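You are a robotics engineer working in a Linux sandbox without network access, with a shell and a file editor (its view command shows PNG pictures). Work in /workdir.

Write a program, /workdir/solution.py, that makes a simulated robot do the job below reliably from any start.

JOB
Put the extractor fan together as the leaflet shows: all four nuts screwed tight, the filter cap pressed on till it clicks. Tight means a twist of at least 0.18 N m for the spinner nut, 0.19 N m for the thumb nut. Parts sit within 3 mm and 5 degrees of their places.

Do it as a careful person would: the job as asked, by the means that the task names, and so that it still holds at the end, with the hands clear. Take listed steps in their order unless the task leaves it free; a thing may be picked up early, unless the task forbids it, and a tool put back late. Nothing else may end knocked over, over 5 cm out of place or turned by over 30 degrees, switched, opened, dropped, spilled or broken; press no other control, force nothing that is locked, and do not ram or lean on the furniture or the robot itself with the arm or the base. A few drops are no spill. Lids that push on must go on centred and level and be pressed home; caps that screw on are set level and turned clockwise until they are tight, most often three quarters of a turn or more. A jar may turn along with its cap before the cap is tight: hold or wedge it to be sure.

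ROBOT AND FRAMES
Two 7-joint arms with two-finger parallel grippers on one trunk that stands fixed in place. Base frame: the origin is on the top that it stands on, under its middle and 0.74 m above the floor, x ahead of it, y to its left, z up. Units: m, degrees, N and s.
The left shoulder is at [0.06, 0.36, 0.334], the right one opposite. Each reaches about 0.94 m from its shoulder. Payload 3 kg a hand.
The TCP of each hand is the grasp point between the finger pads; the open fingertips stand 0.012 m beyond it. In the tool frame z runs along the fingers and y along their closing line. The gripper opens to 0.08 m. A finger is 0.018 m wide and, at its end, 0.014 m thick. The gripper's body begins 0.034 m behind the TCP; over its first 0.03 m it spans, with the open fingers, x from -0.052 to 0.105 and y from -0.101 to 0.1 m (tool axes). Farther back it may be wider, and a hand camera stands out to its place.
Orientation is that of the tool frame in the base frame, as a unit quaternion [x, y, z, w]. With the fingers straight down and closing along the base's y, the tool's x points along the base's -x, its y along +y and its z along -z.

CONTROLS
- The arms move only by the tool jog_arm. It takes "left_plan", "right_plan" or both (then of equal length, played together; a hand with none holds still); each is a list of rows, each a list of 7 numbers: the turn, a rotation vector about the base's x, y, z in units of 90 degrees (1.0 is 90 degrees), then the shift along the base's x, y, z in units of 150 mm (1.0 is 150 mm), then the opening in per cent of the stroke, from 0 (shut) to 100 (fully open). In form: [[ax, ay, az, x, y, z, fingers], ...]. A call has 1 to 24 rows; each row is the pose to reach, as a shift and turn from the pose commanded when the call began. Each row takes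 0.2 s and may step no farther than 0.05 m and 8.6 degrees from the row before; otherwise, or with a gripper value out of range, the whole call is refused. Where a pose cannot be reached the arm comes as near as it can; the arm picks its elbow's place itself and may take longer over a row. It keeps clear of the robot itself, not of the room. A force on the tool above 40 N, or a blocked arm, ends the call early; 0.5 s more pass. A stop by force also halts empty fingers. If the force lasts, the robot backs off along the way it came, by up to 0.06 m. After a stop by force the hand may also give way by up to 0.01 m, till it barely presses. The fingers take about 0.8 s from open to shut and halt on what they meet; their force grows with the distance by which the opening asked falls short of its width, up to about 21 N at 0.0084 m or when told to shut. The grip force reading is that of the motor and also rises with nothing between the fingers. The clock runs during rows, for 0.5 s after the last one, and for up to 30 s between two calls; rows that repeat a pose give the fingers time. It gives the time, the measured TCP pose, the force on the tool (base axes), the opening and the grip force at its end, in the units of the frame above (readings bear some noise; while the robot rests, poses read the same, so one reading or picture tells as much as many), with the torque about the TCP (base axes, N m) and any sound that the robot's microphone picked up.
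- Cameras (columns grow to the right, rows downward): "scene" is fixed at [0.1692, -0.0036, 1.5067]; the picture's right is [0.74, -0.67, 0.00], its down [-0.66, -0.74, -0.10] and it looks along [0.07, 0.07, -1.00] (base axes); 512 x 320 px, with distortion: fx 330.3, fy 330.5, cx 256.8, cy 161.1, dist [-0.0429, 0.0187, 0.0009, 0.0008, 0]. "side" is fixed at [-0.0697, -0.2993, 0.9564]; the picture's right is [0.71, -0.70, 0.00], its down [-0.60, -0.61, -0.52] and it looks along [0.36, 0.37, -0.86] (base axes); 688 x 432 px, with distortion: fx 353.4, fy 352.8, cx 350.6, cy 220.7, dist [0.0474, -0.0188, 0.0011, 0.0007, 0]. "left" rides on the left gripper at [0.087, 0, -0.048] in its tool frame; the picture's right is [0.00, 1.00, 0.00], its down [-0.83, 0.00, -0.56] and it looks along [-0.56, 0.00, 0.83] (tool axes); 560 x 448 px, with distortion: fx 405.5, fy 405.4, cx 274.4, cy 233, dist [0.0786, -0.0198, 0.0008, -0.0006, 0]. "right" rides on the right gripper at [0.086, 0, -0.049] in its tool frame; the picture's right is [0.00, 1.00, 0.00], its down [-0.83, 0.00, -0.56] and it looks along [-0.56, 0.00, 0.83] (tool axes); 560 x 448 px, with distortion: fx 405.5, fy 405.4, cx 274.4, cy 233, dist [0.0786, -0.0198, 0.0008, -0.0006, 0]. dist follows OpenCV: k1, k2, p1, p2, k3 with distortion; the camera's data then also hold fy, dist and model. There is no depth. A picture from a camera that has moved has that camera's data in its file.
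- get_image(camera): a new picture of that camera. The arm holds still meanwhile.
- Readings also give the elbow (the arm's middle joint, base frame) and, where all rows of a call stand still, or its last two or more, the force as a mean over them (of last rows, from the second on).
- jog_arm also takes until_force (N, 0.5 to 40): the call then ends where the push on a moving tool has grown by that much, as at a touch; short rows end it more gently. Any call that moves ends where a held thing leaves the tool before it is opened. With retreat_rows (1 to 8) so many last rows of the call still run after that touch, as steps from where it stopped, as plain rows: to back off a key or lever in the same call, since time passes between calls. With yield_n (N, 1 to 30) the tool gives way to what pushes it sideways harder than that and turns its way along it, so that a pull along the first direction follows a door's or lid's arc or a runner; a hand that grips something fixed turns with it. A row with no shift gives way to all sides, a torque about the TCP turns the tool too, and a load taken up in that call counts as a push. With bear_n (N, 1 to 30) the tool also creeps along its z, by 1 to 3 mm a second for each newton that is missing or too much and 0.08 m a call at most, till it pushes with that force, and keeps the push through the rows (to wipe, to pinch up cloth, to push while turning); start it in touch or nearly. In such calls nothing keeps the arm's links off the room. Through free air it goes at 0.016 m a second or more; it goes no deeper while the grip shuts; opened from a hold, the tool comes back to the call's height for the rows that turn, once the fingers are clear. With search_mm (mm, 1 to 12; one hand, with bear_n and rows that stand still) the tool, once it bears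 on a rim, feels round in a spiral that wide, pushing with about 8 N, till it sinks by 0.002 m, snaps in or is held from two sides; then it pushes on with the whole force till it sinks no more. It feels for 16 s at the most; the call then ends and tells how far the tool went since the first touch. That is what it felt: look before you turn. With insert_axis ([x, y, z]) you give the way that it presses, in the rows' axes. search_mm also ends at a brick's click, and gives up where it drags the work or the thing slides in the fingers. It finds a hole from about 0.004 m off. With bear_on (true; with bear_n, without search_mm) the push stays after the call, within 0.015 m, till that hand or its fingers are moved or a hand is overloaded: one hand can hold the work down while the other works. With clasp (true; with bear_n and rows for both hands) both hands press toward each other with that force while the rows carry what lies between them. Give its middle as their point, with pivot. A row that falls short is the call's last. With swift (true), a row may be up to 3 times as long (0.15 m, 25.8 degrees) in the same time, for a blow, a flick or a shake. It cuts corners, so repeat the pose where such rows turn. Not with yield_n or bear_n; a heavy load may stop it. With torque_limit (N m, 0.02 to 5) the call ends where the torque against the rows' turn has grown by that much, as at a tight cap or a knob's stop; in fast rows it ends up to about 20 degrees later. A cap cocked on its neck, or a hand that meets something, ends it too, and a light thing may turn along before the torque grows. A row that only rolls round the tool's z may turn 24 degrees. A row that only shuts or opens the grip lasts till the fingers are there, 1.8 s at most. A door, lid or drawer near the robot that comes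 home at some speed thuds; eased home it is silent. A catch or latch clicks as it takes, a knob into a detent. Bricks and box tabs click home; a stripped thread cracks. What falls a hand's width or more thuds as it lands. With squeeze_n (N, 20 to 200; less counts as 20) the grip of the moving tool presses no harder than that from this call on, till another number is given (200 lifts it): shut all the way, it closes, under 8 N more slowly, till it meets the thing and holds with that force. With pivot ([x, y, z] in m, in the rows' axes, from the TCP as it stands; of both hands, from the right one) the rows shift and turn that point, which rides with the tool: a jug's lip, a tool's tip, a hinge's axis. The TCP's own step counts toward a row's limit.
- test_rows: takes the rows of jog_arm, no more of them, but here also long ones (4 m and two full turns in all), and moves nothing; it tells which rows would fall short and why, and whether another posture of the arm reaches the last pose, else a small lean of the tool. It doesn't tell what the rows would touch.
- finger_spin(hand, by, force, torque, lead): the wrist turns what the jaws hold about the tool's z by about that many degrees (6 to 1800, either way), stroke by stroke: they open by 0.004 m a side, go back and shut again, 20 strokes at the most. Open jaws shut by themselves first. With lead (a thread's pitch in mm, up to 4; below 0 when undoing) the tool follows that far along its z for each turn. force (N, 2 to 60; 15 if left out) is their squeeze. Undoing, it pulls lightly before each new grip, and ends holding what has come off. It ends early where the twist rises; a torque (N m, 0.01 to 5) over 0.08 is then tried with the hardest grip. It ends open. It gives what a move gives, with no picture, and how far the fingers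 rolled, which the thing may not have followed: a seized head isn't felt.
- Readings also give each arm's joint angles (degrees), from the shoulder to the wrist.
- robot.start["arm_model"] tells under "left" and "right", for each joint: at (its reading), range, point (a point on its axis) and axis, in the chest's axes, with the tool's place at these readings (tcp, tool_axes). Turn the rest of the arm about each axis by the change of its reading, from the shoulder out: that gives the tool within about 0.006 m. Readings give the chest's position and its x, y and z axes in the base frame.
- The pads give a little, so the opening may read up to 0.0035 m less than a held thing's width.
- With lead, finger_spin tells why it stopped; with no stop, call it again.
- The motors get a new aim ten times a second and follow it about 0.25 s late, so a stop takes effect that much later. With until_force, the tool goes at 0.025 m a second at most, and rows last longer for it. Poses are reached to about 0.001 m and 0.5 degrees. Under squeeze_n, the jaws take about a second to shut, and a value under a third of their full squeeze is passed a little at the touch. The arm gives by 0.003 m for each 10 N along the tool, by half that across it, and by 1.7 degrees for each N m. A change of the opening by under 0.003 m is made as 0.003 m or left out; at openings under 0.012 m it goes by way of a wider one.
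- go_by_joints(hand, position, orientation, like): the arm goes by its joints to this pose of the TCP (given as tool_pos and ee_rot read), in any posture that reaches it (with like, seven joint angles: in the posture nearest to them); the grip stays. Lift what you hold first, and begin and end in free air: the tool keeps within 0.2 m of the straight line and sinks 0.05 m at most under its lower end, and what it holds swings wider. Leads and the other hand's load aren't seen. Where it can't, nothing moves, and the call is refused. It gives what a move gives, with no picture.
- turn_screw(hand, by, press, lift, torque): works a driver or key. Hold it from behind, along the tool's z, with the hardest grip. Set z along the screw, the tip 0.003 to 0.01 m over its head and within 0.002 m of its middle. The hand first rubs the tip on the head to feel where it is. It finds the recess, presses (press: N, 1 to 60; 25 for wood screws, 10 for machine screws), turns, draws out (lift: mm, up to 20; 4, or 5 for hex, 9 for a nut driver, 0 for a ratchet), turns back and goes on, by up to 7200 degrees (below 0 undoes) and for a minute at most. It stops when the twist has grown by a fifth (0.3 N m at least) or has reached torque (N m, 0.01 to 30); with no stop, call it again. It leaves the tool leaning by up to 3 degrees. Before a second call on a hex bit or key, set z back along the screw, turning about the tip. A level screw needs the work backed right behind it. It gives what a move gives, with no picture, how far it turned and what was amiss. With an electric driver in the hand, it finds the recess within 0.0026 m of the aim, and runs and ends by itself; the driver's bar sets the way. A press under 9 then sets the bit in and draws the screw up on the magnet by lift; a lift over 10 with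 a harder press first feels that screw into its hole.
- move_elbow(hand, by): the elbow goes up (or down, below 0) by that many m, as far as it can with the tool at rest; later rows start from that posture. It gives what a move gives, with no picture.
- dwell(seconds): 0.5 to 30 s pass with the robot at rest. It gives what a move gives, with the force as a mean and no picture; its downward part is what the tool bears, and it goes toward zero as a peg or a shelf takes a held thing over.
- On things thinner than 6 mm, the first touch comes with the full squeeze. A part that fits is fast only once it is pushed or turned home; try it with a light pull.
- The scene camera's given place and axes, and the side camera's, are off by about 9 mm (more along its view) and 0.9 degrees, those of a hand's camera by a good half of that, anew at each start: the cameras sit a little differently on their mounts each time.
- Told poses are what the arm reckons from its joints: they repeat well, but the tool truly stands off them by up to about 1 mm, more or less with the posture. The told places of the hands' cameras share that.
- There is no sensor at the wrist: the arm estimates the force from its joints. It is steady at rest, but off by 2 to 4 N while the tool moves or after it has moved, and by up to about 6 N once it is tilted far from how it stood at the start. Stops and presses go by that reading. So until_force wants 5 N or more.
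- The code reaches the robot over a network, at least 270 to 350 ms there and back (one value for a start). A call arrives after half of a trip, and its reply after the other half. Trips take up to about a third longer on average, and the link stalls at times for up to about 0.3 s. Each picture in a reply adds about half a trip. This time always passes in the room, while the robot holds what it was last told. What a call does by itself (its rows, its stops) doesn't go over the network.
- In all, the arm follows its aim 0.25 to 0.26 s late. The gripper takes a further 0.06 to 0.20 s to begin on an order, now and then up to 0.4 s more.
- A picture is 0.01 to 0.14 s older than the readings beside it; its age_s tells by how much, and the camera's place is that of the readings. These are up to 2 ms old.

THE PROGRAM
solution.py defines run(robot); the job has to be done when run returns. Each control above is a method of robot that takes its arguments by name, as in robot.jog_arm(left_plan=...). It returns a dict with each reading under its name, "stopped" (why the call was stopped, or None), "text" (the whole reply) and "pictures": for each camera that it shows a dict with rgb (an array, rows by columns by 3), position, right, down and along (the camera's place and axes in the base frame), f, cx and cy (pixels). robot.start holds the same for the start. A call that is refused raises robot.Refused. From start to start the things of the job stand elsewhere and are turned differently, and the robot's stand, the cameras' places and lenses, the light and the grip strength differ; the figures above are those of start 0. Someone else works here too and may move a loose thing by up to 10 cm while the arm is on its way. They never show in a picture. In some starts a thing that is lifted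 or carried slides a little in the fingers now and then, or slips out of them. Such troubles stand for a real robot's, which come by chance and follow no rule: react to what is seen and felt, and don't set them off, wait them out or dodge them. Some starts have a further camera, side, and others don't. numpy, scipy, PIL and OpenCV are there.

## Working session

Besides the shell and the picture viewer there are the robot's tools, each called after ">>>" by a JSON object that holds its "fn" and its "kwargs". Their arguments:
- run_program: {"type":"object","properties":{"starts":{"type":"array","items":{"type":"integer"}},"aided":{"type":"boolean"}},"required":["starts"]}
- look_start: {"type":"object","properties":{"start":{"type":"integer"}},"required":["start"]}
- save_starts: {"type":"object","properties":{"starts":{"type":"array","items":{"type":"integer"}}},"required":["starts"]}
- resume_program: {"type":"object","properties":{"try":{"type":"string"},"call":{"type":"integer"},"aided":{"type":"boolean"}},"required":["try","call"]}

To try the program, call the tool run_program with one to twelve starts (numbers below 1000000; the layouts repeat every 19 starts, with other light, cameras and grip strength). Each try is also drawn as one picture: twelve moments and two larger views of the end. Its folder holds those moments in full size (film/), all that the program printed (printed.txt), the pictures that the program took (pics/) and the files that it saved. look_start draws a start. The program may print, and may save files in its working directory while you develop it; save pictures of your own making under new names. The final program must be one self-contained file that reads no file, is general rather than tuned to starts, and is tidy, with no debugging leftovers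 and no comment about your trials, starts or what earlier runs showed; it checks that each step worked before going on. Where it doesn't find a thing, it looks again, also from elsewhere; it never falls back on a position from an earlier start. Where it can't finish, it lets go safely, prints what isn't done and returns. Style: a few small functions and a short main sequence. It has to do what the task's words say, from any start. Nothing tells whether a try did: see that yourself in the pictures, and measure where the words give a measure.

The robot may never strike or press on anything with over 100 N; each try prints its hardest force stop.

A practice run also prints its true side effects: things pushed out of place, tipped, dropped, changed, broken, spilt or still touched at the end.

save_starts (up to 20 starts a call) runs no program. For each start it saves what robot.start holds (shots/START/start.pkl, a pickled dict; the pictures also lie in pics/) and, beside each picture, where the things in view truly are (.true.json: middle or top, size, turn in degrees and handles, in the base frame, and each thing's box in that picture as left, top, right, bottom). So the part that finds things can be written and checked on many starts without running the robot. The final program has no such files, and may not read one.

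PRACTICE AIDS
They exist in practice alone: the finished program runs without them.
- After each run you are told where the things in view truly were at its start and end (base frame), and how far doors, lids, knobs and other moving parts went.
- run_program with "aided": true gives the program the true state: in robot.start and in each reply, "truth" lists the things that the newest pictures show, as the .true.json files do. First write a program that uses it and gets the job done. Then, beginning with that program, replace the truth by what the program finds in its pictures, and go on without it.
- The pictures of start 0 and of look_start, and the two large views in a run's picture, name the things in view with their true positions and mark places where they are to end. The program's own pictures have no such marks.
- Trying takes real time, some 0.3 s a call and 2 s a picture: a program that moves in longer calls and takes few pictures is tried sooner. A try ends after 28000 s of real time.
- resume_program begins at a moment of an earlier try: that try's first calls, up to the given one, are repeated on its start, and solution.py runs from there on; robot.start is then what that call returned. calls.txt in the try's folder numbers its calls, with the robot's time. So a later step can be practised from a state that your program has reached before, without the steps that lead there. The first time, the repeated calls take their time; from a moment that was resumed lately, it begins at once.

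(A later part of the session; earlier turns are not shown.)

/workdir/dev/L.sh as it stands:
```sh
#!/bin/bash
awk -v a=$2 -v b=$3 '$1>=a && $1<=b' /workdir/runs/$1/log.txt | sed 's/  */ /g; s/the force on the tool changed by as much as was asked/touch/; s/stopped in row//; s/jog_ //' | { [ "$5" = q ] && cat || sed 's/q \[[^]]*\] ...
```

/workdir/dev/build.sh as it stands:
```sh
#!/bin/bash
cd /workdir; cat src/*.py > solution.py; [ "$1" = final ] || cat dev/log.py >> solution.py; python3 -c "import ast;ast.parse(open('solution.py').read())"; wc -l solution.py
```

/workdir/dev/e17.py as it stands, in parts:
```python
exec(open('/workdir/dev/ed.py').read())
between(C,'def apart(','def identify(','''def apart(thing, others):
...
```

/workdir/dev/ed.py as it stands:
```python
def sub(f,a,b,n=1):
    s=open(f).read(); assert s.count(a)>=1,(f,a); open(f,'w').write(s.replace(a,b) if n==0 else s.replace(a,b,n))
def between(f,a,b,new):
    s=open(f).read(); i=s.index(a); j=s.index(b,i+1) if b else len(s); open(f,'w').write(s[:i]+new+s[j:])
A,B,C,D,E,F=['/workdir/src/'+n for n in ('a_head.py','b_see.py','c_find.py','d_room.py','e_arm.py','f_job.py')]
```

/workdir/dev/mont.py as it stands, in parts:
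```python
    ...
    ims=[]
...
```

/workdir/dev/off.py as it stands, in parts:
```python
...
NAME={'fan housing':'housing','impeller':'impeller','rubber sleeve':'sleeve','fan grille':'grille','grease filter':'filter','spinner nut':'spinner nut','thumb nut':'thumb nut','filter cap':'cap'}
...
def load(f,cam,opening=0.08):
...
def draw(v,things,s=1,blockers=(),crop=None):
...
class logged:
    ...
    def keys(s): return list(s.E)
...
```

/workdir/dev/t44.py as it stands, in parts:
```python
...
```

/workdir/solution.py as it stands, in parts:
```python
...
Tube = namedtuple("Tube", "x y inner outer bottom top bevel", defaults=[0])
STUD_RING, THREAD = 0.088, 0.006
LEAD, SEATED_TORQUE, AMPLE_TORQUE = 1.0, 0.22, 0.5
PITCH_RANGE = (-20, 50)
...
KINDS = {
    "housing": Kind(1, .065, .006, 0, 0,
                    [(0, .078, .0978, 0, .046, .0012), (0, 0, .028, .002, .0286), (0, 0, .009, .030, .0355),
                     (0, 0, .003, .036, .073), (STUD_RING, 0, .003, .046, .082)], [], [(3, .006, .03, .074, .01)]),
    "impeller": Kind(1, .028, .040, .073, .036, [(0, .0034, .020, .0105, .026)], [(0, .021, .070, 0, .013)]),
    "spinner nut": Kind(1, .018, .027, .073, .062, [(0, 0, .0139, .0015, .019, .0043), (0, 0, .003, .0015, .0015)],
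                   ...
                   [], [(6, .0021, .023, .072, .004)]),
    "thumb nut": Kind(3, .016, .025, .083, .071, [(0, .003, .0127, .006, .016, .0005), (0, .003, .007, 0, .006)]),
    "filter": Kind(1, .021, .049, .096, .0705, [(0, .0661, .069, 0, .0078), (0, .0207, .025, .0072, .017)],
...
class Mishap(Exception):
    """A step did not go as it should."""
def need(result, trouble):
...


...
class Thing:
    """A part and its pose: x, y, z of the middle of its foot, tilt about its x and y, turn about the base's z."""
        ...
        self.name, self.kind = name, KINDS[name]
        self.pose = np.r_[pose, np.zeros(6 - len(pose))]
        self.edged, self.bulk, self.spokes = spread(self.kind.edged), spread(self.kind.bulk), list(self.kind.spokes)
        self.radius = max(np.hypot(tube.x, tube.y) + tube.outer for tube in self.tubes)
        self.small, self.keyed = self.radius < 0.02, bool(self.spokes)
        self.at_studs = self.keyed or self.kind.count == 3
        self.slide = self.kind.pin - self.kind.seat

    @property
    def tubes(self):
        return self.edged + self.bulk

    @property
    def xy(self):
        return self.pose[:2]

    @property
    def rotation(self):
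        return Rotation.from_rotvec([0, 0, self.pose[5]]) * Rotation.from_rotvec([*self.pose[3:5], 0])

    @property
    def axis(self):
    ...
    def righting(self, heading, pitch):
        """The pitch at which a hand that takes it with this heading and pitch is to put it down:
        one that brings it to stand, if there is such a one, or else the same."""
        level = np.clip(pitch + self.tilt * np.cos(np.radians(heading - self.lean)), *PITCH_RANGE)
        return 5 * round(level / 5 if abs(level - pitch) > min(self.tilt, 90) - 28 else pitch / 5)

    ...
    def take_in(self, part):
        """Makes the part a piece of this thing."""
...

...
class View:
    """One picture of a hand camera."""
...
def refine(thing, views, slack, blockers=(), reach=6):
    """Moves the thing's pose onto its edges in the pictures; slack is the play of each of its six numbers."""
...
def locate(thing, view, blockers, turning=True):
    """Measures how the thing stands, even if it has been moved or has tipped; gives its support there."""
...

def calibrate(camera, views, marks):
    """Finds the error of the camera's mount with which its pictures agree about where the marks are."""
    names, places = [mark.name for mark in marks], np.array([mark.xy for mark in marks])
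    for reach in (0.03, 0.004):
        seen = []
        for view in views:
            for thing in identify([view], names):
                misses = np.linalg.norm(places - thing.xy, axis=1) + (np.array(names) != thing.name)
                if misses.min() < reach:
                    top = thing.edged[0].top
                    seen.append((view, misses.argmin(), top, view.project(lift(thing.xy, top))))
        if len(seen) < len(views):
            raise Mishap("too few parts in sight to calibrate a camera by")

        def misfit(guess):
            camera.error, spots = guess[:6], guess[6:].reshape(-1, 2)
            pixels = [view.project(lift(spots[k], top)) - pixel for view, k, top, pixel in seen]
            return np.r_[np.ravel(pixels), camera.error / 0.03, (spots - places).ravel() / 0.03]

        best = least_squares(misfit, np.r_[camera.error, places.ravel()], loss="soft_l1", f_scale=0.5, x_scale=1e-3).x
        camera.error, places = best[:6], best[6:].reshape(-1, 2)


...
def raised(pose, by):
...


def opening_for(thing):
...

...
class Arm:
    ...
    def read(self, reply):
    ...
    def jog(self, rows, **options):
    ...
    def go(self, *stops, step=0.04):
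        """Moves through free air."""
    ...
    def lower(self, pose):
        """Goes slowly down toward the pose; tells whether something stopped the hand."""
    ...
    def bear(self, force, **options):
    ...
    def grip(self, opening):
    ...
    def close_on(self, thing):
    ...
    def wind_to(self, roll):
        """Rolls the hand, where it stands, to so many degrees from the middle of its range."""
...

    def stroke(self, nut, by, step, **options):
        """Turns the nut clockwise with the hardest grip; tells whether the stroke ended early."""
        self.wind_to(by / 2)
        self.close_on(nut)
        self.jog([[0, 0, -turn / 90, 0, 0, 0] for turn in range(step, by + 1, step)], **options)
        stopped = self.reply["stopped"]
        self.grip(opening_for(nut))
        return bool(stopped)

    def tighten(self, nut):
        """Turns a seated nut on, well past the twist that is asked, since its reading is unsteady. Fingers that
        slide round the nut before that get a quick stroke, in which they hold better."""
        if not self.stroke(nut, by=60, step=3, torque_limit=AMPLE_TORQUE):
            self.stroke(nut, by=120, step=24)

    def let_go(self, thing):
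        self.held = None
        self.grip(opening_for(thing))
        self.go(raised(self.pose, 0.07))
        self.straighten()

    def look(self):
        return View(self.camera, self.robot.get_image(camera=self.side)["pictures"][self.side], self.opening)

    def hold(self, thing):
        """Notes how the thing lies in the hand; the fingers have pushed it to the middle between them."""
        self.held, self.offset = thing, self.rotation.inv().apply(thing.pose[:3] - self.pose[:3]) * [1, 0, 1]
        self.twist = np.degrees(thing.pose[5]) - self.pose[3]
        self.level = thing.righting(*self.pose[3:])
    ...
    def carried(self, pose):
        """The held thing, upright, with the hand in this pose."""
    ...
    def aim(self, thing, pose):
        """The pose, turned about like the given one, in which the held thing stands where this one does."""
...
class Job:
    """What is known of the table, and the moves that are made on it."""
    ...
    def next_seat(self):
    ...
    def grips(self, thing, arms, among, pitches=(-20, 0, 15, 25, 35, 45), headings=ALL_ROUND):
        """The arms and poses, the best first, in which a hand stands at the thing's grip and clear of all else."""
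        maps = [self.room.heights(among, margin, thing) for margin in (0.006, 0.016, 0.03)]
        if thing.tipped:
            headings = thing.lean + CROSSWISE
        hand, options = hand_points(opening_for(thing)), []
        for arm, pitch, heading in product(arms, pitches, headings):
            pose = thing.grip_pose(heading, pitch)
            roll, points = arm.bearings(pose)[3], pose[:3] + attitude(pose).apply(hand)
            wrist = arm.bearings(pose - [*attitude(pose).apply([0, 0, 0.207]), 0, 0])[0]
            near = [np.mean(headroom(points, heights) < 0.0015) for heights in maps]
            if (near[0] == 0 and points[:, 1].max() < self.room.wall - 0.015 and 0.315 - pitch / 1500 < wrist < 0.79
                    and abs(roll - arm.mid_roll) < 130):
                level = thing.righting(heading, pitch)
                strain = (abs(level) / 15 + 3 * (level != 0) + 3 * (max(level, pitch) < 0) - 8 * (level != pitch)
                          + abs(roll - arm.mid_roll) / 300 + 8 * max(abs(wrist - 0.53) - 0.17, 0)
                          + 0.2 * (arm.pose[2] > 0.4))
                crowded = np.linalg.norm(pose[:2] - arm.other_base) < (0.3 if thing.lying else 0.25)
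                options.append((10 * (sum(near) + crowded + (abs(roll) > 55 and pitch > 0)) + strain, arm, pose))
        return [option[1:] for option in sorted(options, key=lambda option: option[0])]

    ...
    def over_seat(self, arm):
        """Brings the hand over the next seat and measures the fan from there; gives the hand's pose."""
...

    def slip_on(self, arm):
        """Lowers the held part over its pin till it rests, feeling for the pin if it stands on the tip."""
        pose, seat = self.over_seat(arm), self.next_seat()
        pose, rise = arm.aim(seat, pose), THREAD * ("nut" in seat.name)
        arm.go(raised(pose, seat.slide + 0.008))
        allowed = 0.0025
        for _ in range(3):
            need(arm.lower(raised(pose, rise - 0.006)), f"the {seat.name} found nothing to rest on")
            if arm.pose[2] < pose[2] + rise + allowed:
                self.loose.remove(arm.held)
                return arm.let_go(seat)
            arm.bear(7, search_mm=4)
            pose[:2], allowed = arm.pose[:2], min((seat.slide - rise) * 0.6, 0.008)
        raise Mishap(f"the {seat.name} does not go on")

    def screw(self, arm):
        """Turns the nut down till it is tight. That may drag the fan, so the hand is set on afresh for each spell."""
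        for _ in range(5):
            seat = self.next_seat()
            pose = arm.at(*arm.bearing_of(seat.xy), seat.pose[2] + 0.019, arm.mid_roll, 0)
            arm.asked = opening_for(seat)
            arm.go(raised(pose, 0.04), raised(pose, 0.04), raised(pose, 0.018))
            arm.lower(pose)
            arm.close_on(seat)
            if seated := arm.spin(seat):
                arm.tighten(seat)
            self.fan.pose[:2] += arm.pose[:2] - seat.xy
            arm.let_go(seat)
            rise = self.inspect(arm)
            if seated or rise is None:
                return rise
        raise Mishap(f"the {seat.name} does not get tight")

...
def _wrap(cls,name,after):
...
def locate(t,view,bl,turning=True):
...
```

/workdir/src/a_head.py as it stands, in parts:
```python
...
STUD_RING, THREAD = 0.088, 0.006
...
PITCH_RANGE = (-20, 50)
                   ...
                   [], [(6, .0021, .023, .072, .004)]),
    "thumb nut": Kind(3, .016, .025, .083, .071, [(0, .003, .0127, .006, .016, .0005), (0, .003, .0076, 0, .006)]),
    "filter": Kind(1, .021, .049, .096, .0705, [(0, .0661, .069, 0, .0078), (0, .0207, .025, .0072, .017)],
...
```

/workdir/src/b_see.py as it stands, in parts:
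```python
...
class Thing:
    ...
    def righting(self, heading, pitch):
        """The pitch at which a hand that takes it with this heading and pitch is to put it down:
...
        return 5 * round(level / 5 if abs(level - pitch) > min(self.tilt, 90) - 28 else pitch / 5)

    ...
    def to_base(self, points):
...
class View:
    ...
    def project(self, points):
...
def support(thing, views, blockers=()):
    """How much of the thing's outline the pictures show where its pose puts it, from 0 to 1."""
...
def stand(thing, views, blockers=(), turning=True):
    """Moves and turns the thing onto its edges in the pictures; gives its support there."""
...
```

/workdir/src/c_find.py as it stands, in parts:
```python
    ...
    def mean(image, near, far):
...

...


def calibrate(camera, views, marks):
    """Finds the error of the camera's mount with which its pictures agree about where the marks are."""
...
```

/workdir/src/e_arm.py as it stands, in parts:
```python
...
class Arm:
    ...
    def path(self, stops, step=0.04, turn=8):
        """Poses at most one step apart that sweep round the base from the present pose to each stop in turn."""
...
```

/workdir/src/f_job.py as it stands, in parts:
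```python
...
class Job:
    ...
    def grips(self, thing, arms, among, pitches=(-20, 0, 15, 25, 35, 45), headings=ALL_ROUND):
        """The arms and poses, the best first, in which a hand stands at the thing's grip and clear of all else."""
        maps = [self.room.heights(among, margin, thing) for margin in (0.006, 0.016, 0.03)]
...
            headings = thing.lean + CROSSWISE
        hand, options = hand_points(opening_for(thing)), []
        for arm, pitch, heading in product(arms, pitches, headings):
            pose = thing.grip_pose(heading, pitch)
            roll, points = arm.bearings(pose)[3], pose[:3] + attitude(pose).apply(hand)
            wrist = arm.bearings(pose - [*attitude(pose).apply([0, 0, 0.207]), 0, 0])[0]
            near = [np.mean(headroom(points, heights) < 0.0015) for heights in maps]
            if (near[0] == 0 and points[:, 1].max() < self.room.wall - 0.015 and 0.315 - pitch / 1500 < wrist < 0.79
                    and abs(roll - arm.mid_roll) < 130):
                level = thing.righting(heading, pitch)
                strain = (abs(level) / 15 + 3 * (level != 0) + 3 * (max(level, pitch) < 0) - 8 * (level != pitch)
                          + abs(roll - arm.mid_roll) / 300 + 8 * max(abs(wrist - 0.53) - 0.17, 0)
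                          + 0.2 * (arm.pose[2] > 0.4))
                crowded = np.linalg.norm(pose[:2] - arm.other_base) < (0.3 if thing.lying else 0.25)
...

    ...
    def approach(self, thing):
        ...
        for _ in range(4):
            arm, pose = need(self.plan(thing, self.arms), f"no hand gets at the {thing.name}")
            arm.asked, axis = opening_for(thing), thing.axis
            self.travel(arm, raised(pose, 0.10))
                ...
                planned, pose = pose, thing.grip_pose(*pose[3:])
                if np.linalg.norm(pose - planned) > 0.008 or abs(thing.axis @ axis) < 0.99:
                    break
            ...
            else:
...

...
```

```bash
cd /workdir; python3 - <<'E'
exec(open('/workdir/dev/ed.py').read())
sub(A,"(0, .003, .007, 0, .006)]","(0, .003, .0076, 0, .006)]")
sub(A,"LEAD, SEATED_TORQUE, AMPLE_TORQUE = 1.0, 0.22, 0.5","LEAD, SEATED_TORQUE, AMPLE_TORQUE, WEAK_GRIP = 1.0, 0.22, 0.5, 27")
sub(B,'''    @property
    def middle(self):''','''    @property
    def upside_down(self):
        return self.tilt > 150

    @property
    def middle(self):''')
sub(B,'''        one that brings it to stand, if there is such a one, or else the same."""
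        level = np.clip(pitch + self.tilt * np.cos(np.radians(heading - self.lean)), *PITCH_RANGE)
''','''        one that brings it to stand, or from its head onto its side, if there is such a one, or else the same."""
        along = 1 if self.upside_down else np.cos(np.radians(heading - self.lean))
        level = np.clip(pitch + self.tilt * along, *PITCH_RANGE)
''')
sub(F,"        if thing.tipped:\n            headings =","        if thing.tipped and not thing.upside_down:\n            headings =")
sub(C,'''def calibrate(camera''','''def turn_in_hand(thing, view):
    """The turn, in degrees, of a held part that may have slid down or round in the fingers."""
    guesses = [Thing(thing.name, thing.pose + [0, 0, -sink, 0, 0, np.radians(turn)])
               for sink, turn in product((0, 0.004), range(-8, 9, 2))]
    best = max(guesses, key=lambda guess: refine(guess, [view], [.001, .001, .003, 0, 0, .02], reach=12))
    return np.degrees(best.pose[5])


def calibrate(camera''')
sub(E,'''    def look(self):
        return View(self.camera, self.robot.get_image(camera=self.side)["pictures"][self.side], self.opening)
''','''    def look(self):
        """Takes a picture, and checks in it how a held part that fits only one way round is turned."""
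        view = View(self.camera, self.robot.get_image(camera=self.side)["pictures"][self.side], self.opening)
        if self.held and self.held.keyed:
            self.twist = turn_in_hand(self.carried(self.pose), view) - self.pose[3]
        return view
''')
between(E,"    def stroke(self","    def let_go",'''    def stroke(self, nut, by, step, **options):
        """Turns the nut clockwise with the hardest grip; gives whether the stroke ended early, and that grip."""
        self.wind_to(by / 2)
        self.close_on(nut)
        self.jog([[0, 0, -turn / 90, 0, 0, 0] for turn in range(step, by + 1, step)], **options)
        outcome = self.reply["stopped"], self.reply[self.side + "_finger_force"]
        self.grip(opening_for(nut))
        return outcome

    def tighten(self, nut):
        """Turns a seated nut on, well past the twist that is asked, since its reading is unsteady. Fingers that
        slide round the nut before that get quick strokes, in which they hold better."""
        stopped, squeeze = self.stroke(nut, by=60, step=3, torque_limit=AMPLE_TORQUE)
        for _ in range(4 if squeeze < WEAK_GRIP else 0 if stopped else 1):
            self.stroke(nut, by=120, step=24)

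''')
between(F,"    def slip_on(self","    def screw",'''    def slip_on(self, arm):
        """Lowers the held part over its pin till it rests, feeling for the pin if it stands on the tip."""
        pose, seat = self.over_seat(arm), self.next_seat()
        pose, rise = arm.aim(seat, pose), THREAD * ("nut" in seat.name)
        arm.go(raised(pose, seat.slide + 0.008))
        allowed = 0.0025
        for _ in range(3):
            need(arm.lower(raised(pose, rise - 0.006)), f"the {seat.name} found nothing to rest on")
            if arm.pose[2] < pose[2] + rise + allowed:
                break
            arm.bear(7, search_mm=4)
            pose[:2], allowed = arm.pose[:2], min((seat.slide - rise) * 0.6, 0.008)
        else:
            raise Mishap(f"the {seat.name} does not go on")
        need(arm.pose[2] > pose[2] + rise - 0.0045, f"the {seat.name} sinks too far")
        if seat.keyed:
            arm.look()
            need(abs(arm.aim(seat, pose)[3] - pose[3]) < 4, f"the {seat.name} lies beside its studs")
        self.loose.remove(arm.held)
        arm.let_go(seat)

''')
E
cat > dev/mkres.py <<'E'
"usage: mkres.py run call [stop after n fits] -> appends a hook to solution.py that rebuilds the job's state"
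import sys,pickle,numpy as np
E=pickle.load(open(f'/workdir/runs/{sys.argv[1]}/views.pkl','rb')); n=int(sys.argv[2]); k=int(sys.argv[3]) if len(sys.argv)>3 else 99
P=[e for e in E if e['n']<=n]; e=P[-1]; nxt=[x for x in E if x['n']>n][0]
cams={x['side']:(x['error'].tolist(),float(x['wood'])) for x in E}
open('/workdir/solution.py','a').write(f'''

def _restore(s,r,robot):
    for a in s.arms: a.camera.error,a.camera.wood=np.array({cams}[a.side][0]),{cams}[a.side][1]
    s.fan=Thing('housing',{nxt['fan'].tolist()})
    while len(s.wanted)>{len(nxt['wanted'])}: s.fan.take_in(s.next_seat()); s.wanted.pop(0)
    s.bench=Thing('housing',{nxt['bench'].tolist()}); s.bench.bulk.append(Tube(0,0,0,s.bench.radius+0.005,0,KINDS['cap'].pin))
    s.stop_at=len(s.wanted)-{k}
_wrap(Job,'__init__',_restore)
Job.calibrate_cameras=lambda s,v:0
_su=Job.set_up
Job.set_up=lambda s,again: _su(s,again) if len(s.wanted)==11 else 0
_wrap(Job,'fit',lambda s,r,again: len(s.wanted)<=s.stop_at and s.wanted.clear())
_run2=run
class _R:
    def __init__(s,r):
        s.r=r; s.Refused=r.Refused; s.start=dict(r.dwell(seconds=0.5)); s.start['pictures']={{c:r.get_image(camera=c)['pictures'][c] for c in ('left','right')}}
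    def __getattr__(s,k): return getattr(s.r,k)
def run(robot): _run2(_R(robot))
''')
E
cat > dev/t53.py <<'E'
exec(open('/workdir/dev/off.py').read())
from multiprocessing import Pool
def one(d):
    L=logged(d); out=[]; K=L.keys(); k=0
    for n,m in zip(K,K[1:]):
        e,f=L.E[n][0],L.E[m][0]
        c=[x for x in e['truth'] if 'nut' in x['name'] and x['centre'][2]<0.02 and np.linalg.norm(np.array(x['centre'][:2])-e['pose'][:2])<0.012 and (x['tilt']>170 or x['tilt']<3)]
        if c and not e['held'] and 0.11<e['pose'][2]<0.125 and f['pose'][2]<0.07 and k<5:
            k+=1; x=c[0]; t=Thing(NAME[x['name']],np.array(x['centre'][:2])+np.random.default_rng(n).normal(0,.002,2)); r=[]
            for v in (L[n],L[m]): s=locate(t,v,[]); r.append((round(t.tilt),round(s,2),(np.linalg.norm(t.middle[:2]-x['centre'][:2])*1000).round(1).item()))
            out.append((d[-11:],n,x['name'],x['tilt'],r))
    return out
if __name__=='__main__':
    D=[f'/workdir/runs/{r}' for r in '029_start79 027_start75 027_start78 026_start65 026_start81'.split()]+sorted(glob.glob('/workdir/runs/03[57]_*'))
    O=sum(Pool(2).map(one,D),[]); print(len(O))
    for o in O:
        if o[3]>3 or o[4][0][0] or o[4][1][0]: print(o)
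    for nm in ('thumb nut','spinner nut'): print(nm,np.percentile([[r[1] for r in o[4]] for o in O if o[3]<=3 and o[2]==nm],[0,10,50],axis=0).T)
E
time python3 dev/t53.py
```

```text
137
('029_start79', 209, 'thumb nut', 180, [(0, np.float64(0.48), 3.8), (179, np.float64(0.46), 0.4)])
('029_start79', 321, 'thumb nut', 180, [(179, np.float64(0.52), 0.5), (179, np.float64(0.45), 0.7)])
('027_start75', 171, 'spinner nut', 180, [(179, np.float64(0.57), 3.1), (179, np.float64(0.37), 4.0)])
('027_start75', 186, 'spinner nut', 180, [(179, np.float64(0.52), 2.5), (179, np.float64(0.41), 4.2)])
('027_start78', 199, 'spinner nut', 180, [(0, np.float64(0.36), 4.0), (179, np.float64(0.33), 2.4)])
('027_start78', 216, 'spinner nut', 180, [(0, np.float64(0.15), 2.8), (179, np.float64(0.36), 2.1)])
('027_start78', 231, 'spinner nut', 180, [(179, np.float64(0.34), 2.5), (179, np.float64(0.31), 3.5)])
('027_start78', 246, 'spinner nut', 180, [(179, np.float64(0.33), 2.2), (179, np.float64(0.29), 3.4)])
('026_start65', 181, 'spinner nut', 180, [(0, np.float64(0.08), 3.2), (0, np.float64(0.08), 3.8)])
('026_start65', 236, 'spinner nut', 180, [(0, np.float64(0.07), 3.8), (0, np.float64(0.09), 5.0)])
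('026_start81', 190, 'spinner nut', 180, [(179, np.float64(0.6), 0.9), (179, np.float64(0.5), 2.2)])
thumb nut [[0.46 0.55 0.63]
 [0.   0.47 0.56]]
spinner nut [[0.15  0.33  0.425]
 [0.    0.255 0.4  ]]
real	0m45.322s
user	1m26.041s
sys	0m0.277s
```

```bash
cd /workdir; cat > dev/t51.py <<'E'
exec(open('/workdir/dev/off.py').read())
ims=[]
for r,ns in (('027_start75',(171,173)),('027_start78',(199,201)),('026_start65',(181,183))):
  L=logged('/workdir/runs/'+r)
  for n in ns:
    v=L[n]; x=[x for x in v.e['truth'] if x['name']=='spinner nut'][0]
    t=Thing('spinner nut',[*x['centre'][:2],0.0192,np.radians(179),0,0])
    print(n,round(support(t,[v]),2),x['size'],x['centre'],x['tilt'],x.get('foot_top_z'))
    ims.append(draw(v,[t],3,crop=110))
    im=cv2.resize(np.ascontiguousarray(v.shot['rgb'][...,::-1]),None,fx=3,fy=3,interpolation=cv2.INTER_CUBIC); p=v.project(t.to_base([0,0,0.019*.7]))*3
    ims.append(cv2.getRectSubPix(im,(330,330),(float(p[0]),float(p[1]))))
cv2.imwrite('/workdir/tmp/a.png',np.vstack([np.hstack(ims[i:i+4]) for i in (0,4,8)]))
E
python3 dev/t51.py
```

```text
171 0.12 [0.028, 0.028, 0.02] [0.157, -0.095, 0.01] 180 [0.0, 0.02]
173 0.09 [0.028, 0.028, 0.02] [0.157, -0.095, 0.01] 180 [0.0, 0.02]
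199 0.14 [0.028, 0.028, 0.02] [0.444, 0.254, 0.01] 180 [0.0, 0.02]
201 0.24 [0.028, 0.028, 0.02] [0.444, 0.254, 0.01] 180 [0.0, 0.02]
181 0.18 [0.028, 0.028, 0.02] [0.286, 0.229, 0.01] 180 [0.0, 0.02]
183 0.13 [0.028, 0.028, 0.02] [0.286, 0.229, 0.01] 180 [0.0, 0.02]
```

View /workdir/tmp/a.png

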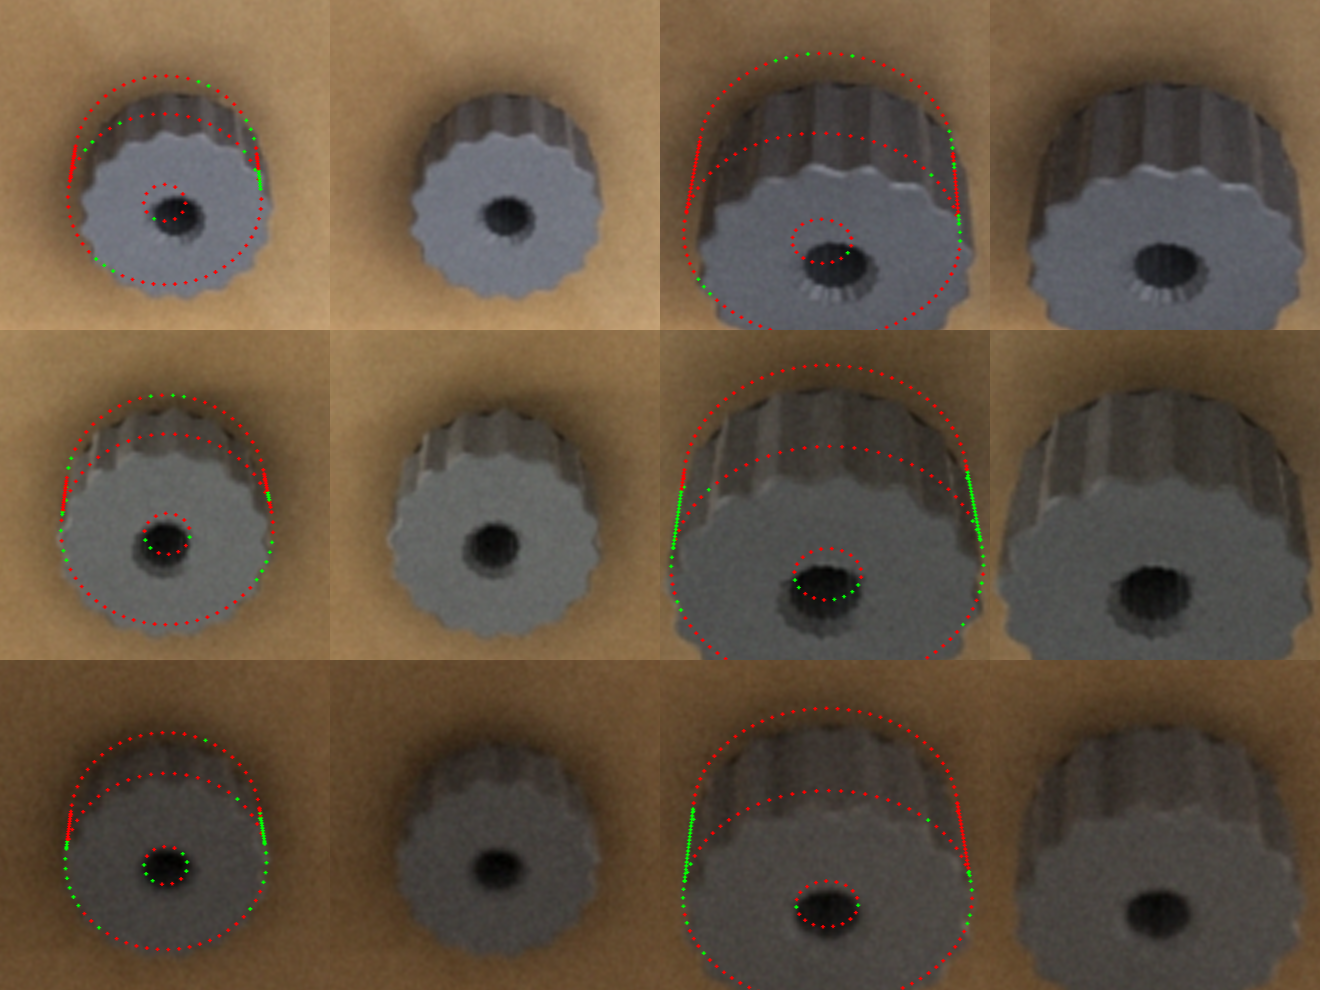

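```bash
cd /workdir; cat > dev/t52.py <<'E'
exec(open('/workdir/dev/off.py').read())
V={0:[],1:[],2:[]}
for d in ['027_start75','027_start78','026_start65','026_start81']+[os.path.basename(x) for x in sorted(glob.glob('/workdir/runs/03[57]_*'))]:
    L=logged('/workdir/runs/'+d); k=0
    for n in L.keys():
        e=L.E[n][0]
        c=[x for x in e['truth'] if x['name']=='spinner nut' and (x['tilt']>170 or x['tilt']<2) and x['centre'][2]<0.02 and np.linalg.norm(np.array(x['centre'][:2])-e['pose'][:2])<0.012]
        if c and k<4 and not e['held'] and e['pose'][2]<0.125: V[int(c[0]['tilt']>170)].append((L[n],c[0])); k+=1
print(len(V[0]),len(V[1]))
for r in (.0139,.0136):
  for b in (.0015,.0007,0):
   for top in (.0182,.020):
    KINDS['spinner nut']=KINDS['spinner nut']._replace(edged=[(0,0,r,b,.019,.0043),(0,0,.003,b,b)],bulk=[(0,0,.0105,.015,.0182),(0,0,.004,.015,top)])
    out=[]
    for k in (0,1):
        S=[];E=[]
        for v,x in V[k]:
            t=Thing('spinner nut',[*x['centre'][:2],k*max(top+.0001,.0192),k*np.radians(179),0,0]); S.append(stand(t,[v])); E.append(np.linalg.norm(t.xy-x['centre'][:2])*1000)
        out+=[np.percentile(S,[10,50]).round(2),np.mean(E).round(2)]
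    print(r,b,top,*out)
E
time python3 dev/t52.py
```

```text
70 6
0.0139 0.0015 0.0182 [0.29 0.41] 0.83 [0.3  0.42] 2.26
0.0139 0.0015 0.02 [0.29 0.41] 0.83 [0.3  0.41] 1.64
0.0139 0.0007 0.0182 [0.26 0.39] 0.83 [0.29 0.38] 1.73
0.0139 0.0007 0.02 [0.26 0.39] 0.83 [0.3  0.39] 1.17
0.0139 0 0.0182 [0.24 0.37] 0.87 [0.29 0.37] 1.24
0.0139 0 0.02 [0.24 0.37] 0.87 [0.26 0.39] 1.13
0.0136 0.0015 0.0182 [0.29 0.4 ] 1.02 [0.25 0.35] 2.3
0.0136 0.0015 0.02 [0.29 0.4 ] 1.02 [0.27 0.38] 1.65
0.0136 0.0007 0.0182 [0.26 0.38] 0.96 [0.25 0.35] 1.9
0.0136 0.0007 0.02 [0.26 0.38] 0.96 [0.26 0.37] 1.29
0.0136 0 0.0182 [0.24 0.37] 1.0 [0.26 0.38] 1.33
0.0136 0 0.02 [0.24 0.37] 1.0 [0.27 0.38] 1.03
real	0m11.384s
user	0m11.323s
sys	0m0.248s
```

```bash
cd /workdir; bash dev/build.sh; python3 dev/mkres.py 037_start108 388 1; python3 -c "import ast;ast.parse(open('solution.py').read())"; timeout 200 python3 dev/t44.py | tail -3
```

```text
1237 solution.py
0.58   X -20   0   0   0   0   0   0   0   0 -20   X   X
0.56   X  45   0   0   0   0   0   0   0   0  35 -20   X
[('left', array([   0.65,  -29.68,    0.02, -120.32,   45.  ])), ('left', array([   0.65,  -29.68,    0.02, -110.32,   45.  ])), ('right', array([  0.69,  35.16,   0.02, 174.84,  45.  ])), ('left', array([   0.65,  -29.68,    0.02, -130.32,   45.  ])), ('right', array([  0.69,  35.16,   0.02, 164.84,  45.  ]))]
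```

>>> {"fn": "resume_program", "kwargs": {"try": "037_start108", "call": 388, "aided": true}}

```text
start 108: the program ran to its end; ended at 1862 s after 267 calls; force stops 0; side effects: none; picture: runs/038_start108/film.png
truly, at the start (base frame, m): fan housing middle [0.262, 0.315, 0.042], turned -20.0 degrees; impeller middle [0.173, 0.05, 0.013], turned 131.0 degrees; rubber sleeve middle [0.409, 0.537, 0.01], turned -71.0 degrees; rubber sleeve middle [0.496, 0.195, 0.01], turned -25.0 degrees; rubber sleeve middle [0.37, 0.648, 0.01], turned 178.0 degrees; fan grille middle [0.148, 0.595, 0.015], turned 46.0 degrees; grease filter middle [0.149, -0.226, 0.009], turned -91.0 degrees; spinner nut middle [0.467, -0.132, 0.01], turned 127.0 degrees; thumb nut middle [0.433, 0.209, 0.008], turned -84.0 degrees; thumb nut middle [0.458, -0.039, 0.008], turned 20.0 degrees; thumb nut middle [0.449, 0.131, 0.008], turned 78.0 degrees; filter cap middle [0.459, 0.317, 0.009], turned -67.0 degrees; leaflet middle [0.626, 0.188, 0.133], turned -91.0 degrees; leaflet middle [0.624, -0.445, 0.133], turned -90.0 degrees
truly, at the end (base frame, m): fan housing middle [0.344, 0.001, 0.042], turned -93.0 degrees; impeller middle [0.343, 0.003, 0.049], turned 137.0 degrees; rubber sleeve middle [0.305, 0.08, 0.056], turned -162.0 degrees; rubber sleeve middle [0.297, -0.072, 0.056], turned -135.0 degrees; fan grille middle [0.354, 0.0, 0.081], turned -93.0 degrees; grease filter middle [0.149, -0.226, 0.009], turned -91.0 degrees; spinner nut middle [0.344, 0.001, 0.072], turned 99.0 degrees; thumb nut middle [0.305, 0.08, 0.079], turned -74.0 degrees; thumb nut middle [0.544, -0.15, 0.008], turned 143.0 degrees; thumb nut middle [0.296, -0.073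, 0.079], turned 75.0 degrees; filter cap middle [0.459, 0.317, 0.009], turned -67.0 degrees; leaflet middle [0.624, -0.445, 0.133], turned -90.0 degrees
Mishap: no upright hand gets at the thumb nut
Mishap: no upright hand gets at the thumb nut
The fan is put together.
```

```bash
cd /workdir; bash dev/L.sh 038_start108 0 270 170 | grep -vE "^ *[0-9]+ [0-9.]+ \. [lr] \[" | uniq -c -f2 | sed 's/^ *//' | head -120
```

```text
1  3 1112.7 . l go_b [0.3748 0.4872 0.4796] w 0.0 F [1.7, 1.1, 0.0]  
1  21 1141.5 SURVEY [('housing', [0.344, 0.001]), ('filter', [0.149, -0.225]), ('cap', [0.459, 0.317]), ('thumb nut', [0.432, 0.209]), ('thumb nut', [0.358, -0.134])] wall 
2  22 1141.5 PLAN thumb nut ('right', array([ 0.374, 37.124, 0.016, 72.876, 0. ]))
1  26 1168.0 LOC thumb nut [ 0.3568 -0.1334 0.0162 0.8086 3.0177 -0.0061] sup 0.55 n 174 err [-1.2 0.6] dz -16.2 tilt 180
1  28 1170.9 LOC thumb nut [ 0.3574 -0.1334 0.0162 0.8086 3.0177 0.0341] sup 0.52 n 243 err [-0.6 0.6] dz -16.2 tilt 180
1  30 1177.2 r {'until_force': 8} [ 0.3591 -0.1367 0.0138] w 0.043 F [-0.6, -0.8, -0.3]  
15  32 1180.7 PLAN thumb nut None
1  33 1180.7 PLAN thumb nut ('right', array([ 0.432, 24.312, 0.016, 90. , 0. ]))
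1  35 1195.2 r {'until_force': 8} [ 0.4561 -0.1852 0.015 ] w 0.0245 F [-1.5, 0.0, 0.1]  
1  38 1199.9 . r go_b [ 0.4572 -0.1852 0.0838] w 0.0434 F [-1.4, -0.7, -0.3]  
1  39 1199.9 PLAN thumb nut ('right', array([ 0.433, 24.317, 0.016, 85.683, 0. ]))
1  41 1202.2 LOC thumb nut [ 0.4537 -0.1818 0.0162 -2.7056 1.5621 0.1021] sup 0.57 n 173 err [-0.3 0.2] dz -16.2 tilt 180
1  43 1205.3 LOC thumb nut [ 0.4534 -0.1814 0.0162 -2.7056 1.5621 0.1516] sup 0.41 n 243 err [-0.6 0.6] dz -16.2 tilt 180
1  45 1211.5 r {'until_force': 8} [ 0.455 -0.1846 0.0133] w 0.0434 F [-0.9, -0.7, 0.9]  
12  47 1215.0 PLAN thumb nut None
1  48 1215.0 PLAN thumb nut ('right', array([ 0.503, 26.973, 0.016, 0. , 0. ]))
1  50 1229.4 r {'until_force': 8} [ 0.5043 -0.1335 0.0145] w 0.0245 F [-1.9, -1.6, -0.1]  
1  53 1232.2 PLAN thumb nut ('right', array([ 0.502, 27.012, 0.016, 52.988, 0. ]))
1  55 1235.7 LOC thumb nut [ 0.5064 -0.1325 0.0162 3.0177 -0.8086 -1.3019] sup 0.60 n 177 (no truth)
1  57 1238.8 LOC thumb nut [ 0.5063 -0.1322 0.0162 -2.2091 -2.2091 -1.356 ] sup 0.52 n 245 (no truth)
1  59 1245.2 r {'until_force': 8} [ 0.5064 -0.1362 0.0141] w 0.0425 F [0.1, -0.4, -0.3]  
21  61 1247.8 PLAN thumb nut None
1  62 1247.8 PLAN thumb nut ('right', array([ 0.388, 15.54 , 0.016, 0. , 0. ]))
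1  64 1266.5 r {'until_force': 8} [ 0.4301 -0.2571 0.0146] w 0.0248 F [-0.3, 0.6, -1.7]  
1  67 1271.0 . r go_b [ 0.4316 -0.2569 0.0845] w 0.0428 F [-1.4, 0.1, -0.6]  
1  68 1271.0 PLAN thumb nut ('right', array([ 0.388, 15.54 , 0.016, -5.54 , 0. ]))
1  70 1273.4 LOC thumb nut [ 0.4321 -0.2556 0.0162 -3.0177 -0.8086 -2.4636] sup 0.53 n 176 err [-0.9 0.4] dz -16.2 tilt 180
1  72 1276.4 LOC thumb nut [ 0.4328 -0.2558 0.0162 -3.0177 -0.8086 -2.458 ] sup 0.50 n 240 err [-0.2 0.2] dz -16.2 tilt 180
1  74 1282.6 r {'until_force': 8} [ 0.4287 -0.2562 0.0148] w 0.0428 F [-0.7, 0.7, 2.3]  
14  76 1285.6 PLAN thumb nut None
1  77 1285.6 PLAN thumb nut ('right', array([ 0.449, 25.88 , 0.016, 90. , 0. ]))
1  79 1301.8 r {'until_force': 8} [ 0.4654 -0.1674 0.0146] w 0.0248 F [-2.3, -0.4, 0.0]  
1  82 1306.5 . r go_b [ 0.466 -0.1665 0.0832] w 0.0428 F [-1.8, -0.8, 0.2]  
1  83 1306.5 PLAN thumb nut ('right', array([ 0.449, 25.947, 0.016, 74.053, 0. ]))
1  85 1309.3 LOC thumb nut [ 0.4622 -0.1629 0.0162 -3.0177 0.8086 -0.6207] sup 0.56 n 173 err [-0.8 0.1] dz -16.2 tilt 180
1  87 1312.5 LOC thumb nut [ 0.4621 -0.1631 0.0162 -3.0177 0.8086 -0.6216] sup 0.43 n 245 err [-0.9 -0.1] dz -16.2 tilt 180
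1  89 1318.7 r {'until_force': 8} [ 0.464 -0.1667 0.0146] w 0.0428 F [-2.5, -0.8, 0.3]  
11  91 1322.1 PLAN thumb nut None
1  92 1322.1 PLAN thumb nut ('right', array([ 0.447, 24.614, 0.016, 90. , 0. ]))
1  94 1334.4 r {'until_force': 8} [ 0.4681 -0.1772 0.0146] w 0.0245 F [0.2, -0.8, -0.7]  
1  96 1337.0 MISHAP no upright hand gets at the thumb nut
1  115 1369.2 SURVEY [('housing', [0.344, 0.001]), ('filter', [0.149, -0.225]), ('cap', [0.459, 0.317]), ('thumb nut', [0.432, 0.209]), ('thumb nut', [0.465, -0.174])] wall
1  116 1369.2 PLAN thumb nut ('right', array([ 0.503, 60.926, 0.087, 49.074, 0. ]))
1  119 1397.4 LOC housing [ 0.3441 0.0004 -2.1513] sup 0.71 n 1061 (no truth)
1  120 1397.4 LOC housing [ 0.3442 0.0004 -2.1526] sup 0.60 n 1170 (no truth)
1  120 1397.4 INSPECT thumb nut None 0.07 (no truth)
2  121 1397.4 PLAN thumb nut ('right', array([ 0.446, 24.636, 0.016, 85.364, 0. ]))
1  124 1406.1 LOC thumb nut [ 0.4655 -0.1739 0.0162 0. 3.1241 -0.0315] sup 0.57 n 176 (no truth)
1  126 1409.1 LOC thumb nut [ 0.4657 -0.1739 0.0162 -2.2091 -2.2091 0.028 ] sup 0.58 n 243 (no truth)
1  128 1415.6 r {'until_force': 8} [ 0.4666 -0.1775 0.0138] w 0.043 F [-0.7, 1.1, -1.7]  
12  130 1418.7 PLAN thumb nut None
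1  131 1418.7 PLAN thumb nut ('right', array([ 0.436, 23.509, 0.016, 90. , 0. ]))
1  133 1431.2 r {'until_force': 8} [ 0.4618 -0.1895 0.0142] w 0.0247 F [-1.6, -1.3, 1.3]  
1  136 1435.6 . r go_b [ 0.4624 -0.1896 0.0836] w 0.0427 F [-1.3, -2.9, -1.8]  
1  137 1435.6 PLAN thumb nut ('right', array([ 0.436, 23.482, 0.016, 86.518, 0. ]))
1  139 1438.0 LOC thumb nut [ 0.4596 -0.1862 0.0162 -2.7056 1.5621 0.0942] sup 0.59 n 175 (no truth)
1  141 1441.9 LOC thumb nut [ 0.4591 -0.186 0.0162 -2.7056 1.5621 0.1183] sup 0.42 n 245 (no truth)
1  143 1448.3 r {'until_force': 8} [ 0.4604 -0.1899 0.0133] w 0.0427 F [-2.4, -1.2, -0.9]  
7  145 1451.3 PLAN thumb nut None
1  146 1451.3 PLAN thumb nut ('right', array([ 0.421, 24.128, 0.016, 90. , 0. ]))
1  148 1461.6 r {'until_force': 8} [ 0.4461 -0.1922 0.0142] w 0.0248 F [-1.0, -0.3, -0.2]  
1  151 1464.2 PLAN thumb nut ('right', array([ 0.421, 24.051, 0.016, 85.949, 0. ]))
1  153 1466.5 LOC thumb nut [ 0.4437 -0.1887 0.0162 3.0177 0.8086 0.1703] sup 0.61 n 176 err [-1.3 0.3] dz -16.2 tilt 180
1  155 1469.7 LOC thumb nut [ 0.4437 -0.1887 0.0162 -3.0177 -0.8086 0.192 ] sup 0.44 n 243 err [-1.3 0.3] dz -16.2 tilt 180
1  157 1476.0 r {'until_force': 8} [ 0.4448 -0.1926 0.0137] w 0.0428 F [-1.7, 0.0, 0.5]  
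8  159 1478.9 PLAN thumb nut None
1  160 1478.9 PLAN thumb nut ('right', array([ 0.418, 23.127, 0.016, 90. , 0. ]))
1  162 1489.9 r {'until_force': 8} [ 0.4453 -0.2002 0.014 ] w 0.025 F [-1.1, 0.4, -0.7]  
1  165 1492.4 PLAN thumb nut ('right', array([ 0.417, 23.072, 0.016, 86.928, 0. ]))
1  167 1494.8 LOC thumb nut [ 0.4432 -0.1962 0.0162 -3.0177 0.8086 0.2696] sup 0.58 n 174 (no truth)
1  169 1497.9 LOC thumb nut [ 0.4429 -0.1963 0.0162 -3.0177 0.8086 0.3149] sup 0.40 n 244 (no truth)
1  171 1504.1 r {'until_force': 8} [ 0.4451 -0.1987 0.0148] w 0.043 F [-1.3, -1.5, 0.3]  
9  173 1507.2 PLAN thumb nut None
1  174 1507.2 PLAN thumb nut ('right', array([ 0.364, 14.952, 0.016, 0. , 0. ]))
1  176 1521.4 r {'until_force': 8} [ 0.4098 -0.2666 0.0147] w 0.0248 F [-1.9, -2.2, -0.9]  [' 16 (right hand): touch']
1  180 1529.6 . r go_b [ 0.4181 -0.3916 0.4798] w 0.0428 F [1.4, -0.5, -1.1]  
1  181 1529.6 PLAN thumb nut ('left', array([ 0.718, -60.588, 0.016, -49.412, 0. ]))
1  184 1540.6 LOC thumb nut [ 0.4122 -0.2661 0.0162 0.8086 3.0177 -1.3515] sup 0.56 n 184 err [ 0.2 -0.1] dz -16.2 tilt 180
1  186 1543.6 LOC thumb nut [ 0.4124 -0.267 0.0162 0.8086 3.0177 -1.3671] sup 0.40 n 256 err [ 0.4 -1. ] dz -16.2 tilt 180
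1  188 1549.9 l {'until_force': 8} [ 0.4132 -0.2627 0.0126] w 0.043 F [1.7, 0.9, 0.0]  
10  190 1553.2 PLAN thumb nut None
1  191 1553.2 PLAN thumb nut ('left', array([ 0.703, -46.498, 0.016, 0. , 0. ]))
1  193 1566.7 l {'until_force': 8} [ 0.5412 -0.1476 0.0139] w 0.0247 F [1.6, 0.9, -0.4]  
1  195 1569.3 MISHAP no upright hand gets at the thumb nut
1  215 1606.3 SURVEY [('housing', [0.344, 0.001]), ('filter', [0.149, -0.225]), ('cap', [0.459, 0.317]), ('thumb nut', [0.432, 0.209]), ('thumb nut', [0.541, -0.149])] wall
1  216 1606.3 PLAN thumb nut ('right', array([ 0.503, 60.922, 0.087, 49.078, 0. ]))
1  219 1633.9 LOC housing [ 0.344 0.0007 -2.1516] sup 0.72 n 1072 err [-1. -0.3] dz 0.5 tilt 0 yaw -0.3
1  220 1633.9 LOC housing [ 0.344 0.0006 -2.1522] sup 0.60 n 1179 err [-1. -0.4] dz 0.5 tilt 0 yaw -0.3
1  220 1633.9 INSPECT thumb nut None 0.06 err [ 7.5 152.2] dz -0.0 tilt 0
2  221 1633.9 PLAN thumb nut ('right', array([ 0.68 , 56.797, 0.016, 33.203, 0. ]))
1  224 1641.6 LOC thumb nut [ 0.4318 0.2094 -0. ] sup 0.63 n 173 err [-1.2 0.4] dz -0.0 tilt 0
1  226 1644.2 LOC thumb nut [ 0.4321 0.2097 -0. ] sup 0.57 n 234 err [-0.9 0.7] dz -0.0 tilt 0
1  228 1649.5 r {'until_force': 8} [0.4321 0.2096 0.0154] w 0.0428 F [-1.7, -1.3, -1.1]  
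1  231 1653.0 PLAN thumb nut ('right', array([ 0.503, 60.897, 0.087, 49.103, 0. ]))
1  233 1657.0 HELD thumb nut err [-0.7 -0. ] dz 0.2 tilt 0
1  233 1657.0 LOC housing [ 0.344 0.0006 -2.1516] sup 0.72 n 1070 err [-1. -0.4] dz 0.5 tilt 0 yaw -0.3
1  235 1663.2 r {'until_force': 8} [0.3046 0.0792 0.0921] w 0.0247 F [0.4, -2.1, -0.5]  [' 12 (right hand): touch']
1  238 1668.2 . r go_b [0.3045 0.0784 0.1618] w 0.0427 F [-1.0, 0.1, -2.3]  
1  239 1668.2 LOC housing [ 0.3438 0.0005 -2.15 ] sup 0.66 n 1154 err [-1.2 -0.5] dz 0.5 tilt 0 yaw -0.2
1  239 1668.2 INSPECT thumb nut 6.3 0.55 err [-0.9 0.1] dz 6.0 tilt 0
1  241 1674.7 r {'until_force': 8} [0.3043 0.0795 0.0905] w 0.0427 F [-2.5, 0.5, -0.1]  
1  244 1745.5 r fing {'by': 1700, 'lead': 1.0, 'torque': 0.22} [0.3051 0.0799 0.0875] w 0.0389 F [-1.6, 0.4, -1.0]  ['fingers rolled: 1120.0', 'strokes: 7']
1  249 1754.5 LOC housing [ 0.344 0.0005 -2.1532] sup 0.65 n 1150 err [-1. -0.5] dz 0.5 tilt 0 yaw -0.4
1  249 1754.5 INSPECT thumb nut 3.4 0.61 err [-0.5 0.2] dz 3.0 tilt 0
1  251 1761.3 r {'until_force': 8} [0.3052 0.079 0.09 ] w 0.0428 F [-2.4, -3.5, -0.2]  
1  254 1838.9 r fing {'by': 1700, 'lead': 1.0, 'torque': 0.22} [0.3049 0.0802 0.086 ] w 0.0389 F [-0.9, -1.4, -0.3]  ['fingers rolled: 1072.0', 'strokes: 8', 'stopped: the 
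1  259 1850.6 r {'torque_limit': 0.5} [0.3046 0.0804 0.0856] w 0.0247 F [-1.4, -1.9, 1.8]  [' 7 (right hand): the torque grew by the amount asked']
1  263 1854.6 LOC housing [ 0.3426 0.0007 -2.1537] sup 0.73 n 1146 err [-1.4 -0.3] dz 0.5 tilt 0 yaw -0.4
1  263 1854.6 INSPECT thumb nut 0.2 0.56 err [-1.8 -0.6] dz -0.0 tilt 0
1  263 1854.6 DONE 3 left
1  264 1862.0 END real 1039 cpu 159
1 
```

```bash
cd /workdir; python3 - <<'E'
exec(open('/workdir/dev/ed.py').read())
sub(F,"arm.asked, axis = opening_for(thing), thing.axis","arm.asked, before = opening_for(thing), deepcopy(thing)")
sub(F,"if np.linalg.norm(pose - planned) > 0.008 or abs(thing.axis @ axis) < 0.99:","""turned = abs(thing.axis @ before.axis) < 0.99 or thing.upside_down != before.upside_down
                if turned or np.linalg.norm(pose - planned) > 0.008:""")
E
cat dev/t44.py; bash dev/build.sh; python3 dev/mkres.py 037_start108 388 1
```

```text
exec(open('/workdir/dev/off.py').read())
class Rb: start=pickle.load(open('/workdir/shots/0/start.pkl','rb'))
s='029_start68'
V=logged(f'runs/{s}'); K=V.keys(); views=[V[k] for k in K[:9]]
job=Job(Rb); job.look_round=lambda:views; job.calibrate_cameras=lambda v:None; job.survey()
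ys=np.arange(0.12,-0.13,-0.02); print('    ',' '.join(f'{y*100:3.0f}' for y in ys))
for x in np.arange(0.68,0.55,-0.02):
    row=''
    for y in ys:
        g=job.grips(Thing('thumb nut',[x,y]),job.arms,[])
        row+=' '+('  X' if not g else f'{int(g[0][1][4]):3d}')
    print(f'{x:.2f}'+row)
print([(a.side,a.bearings(p).round(2)) for a,p in job.grips(Thing('thumb nut',[.625,.038]),job.arms,[])[:6]])
1238 solution.py
```

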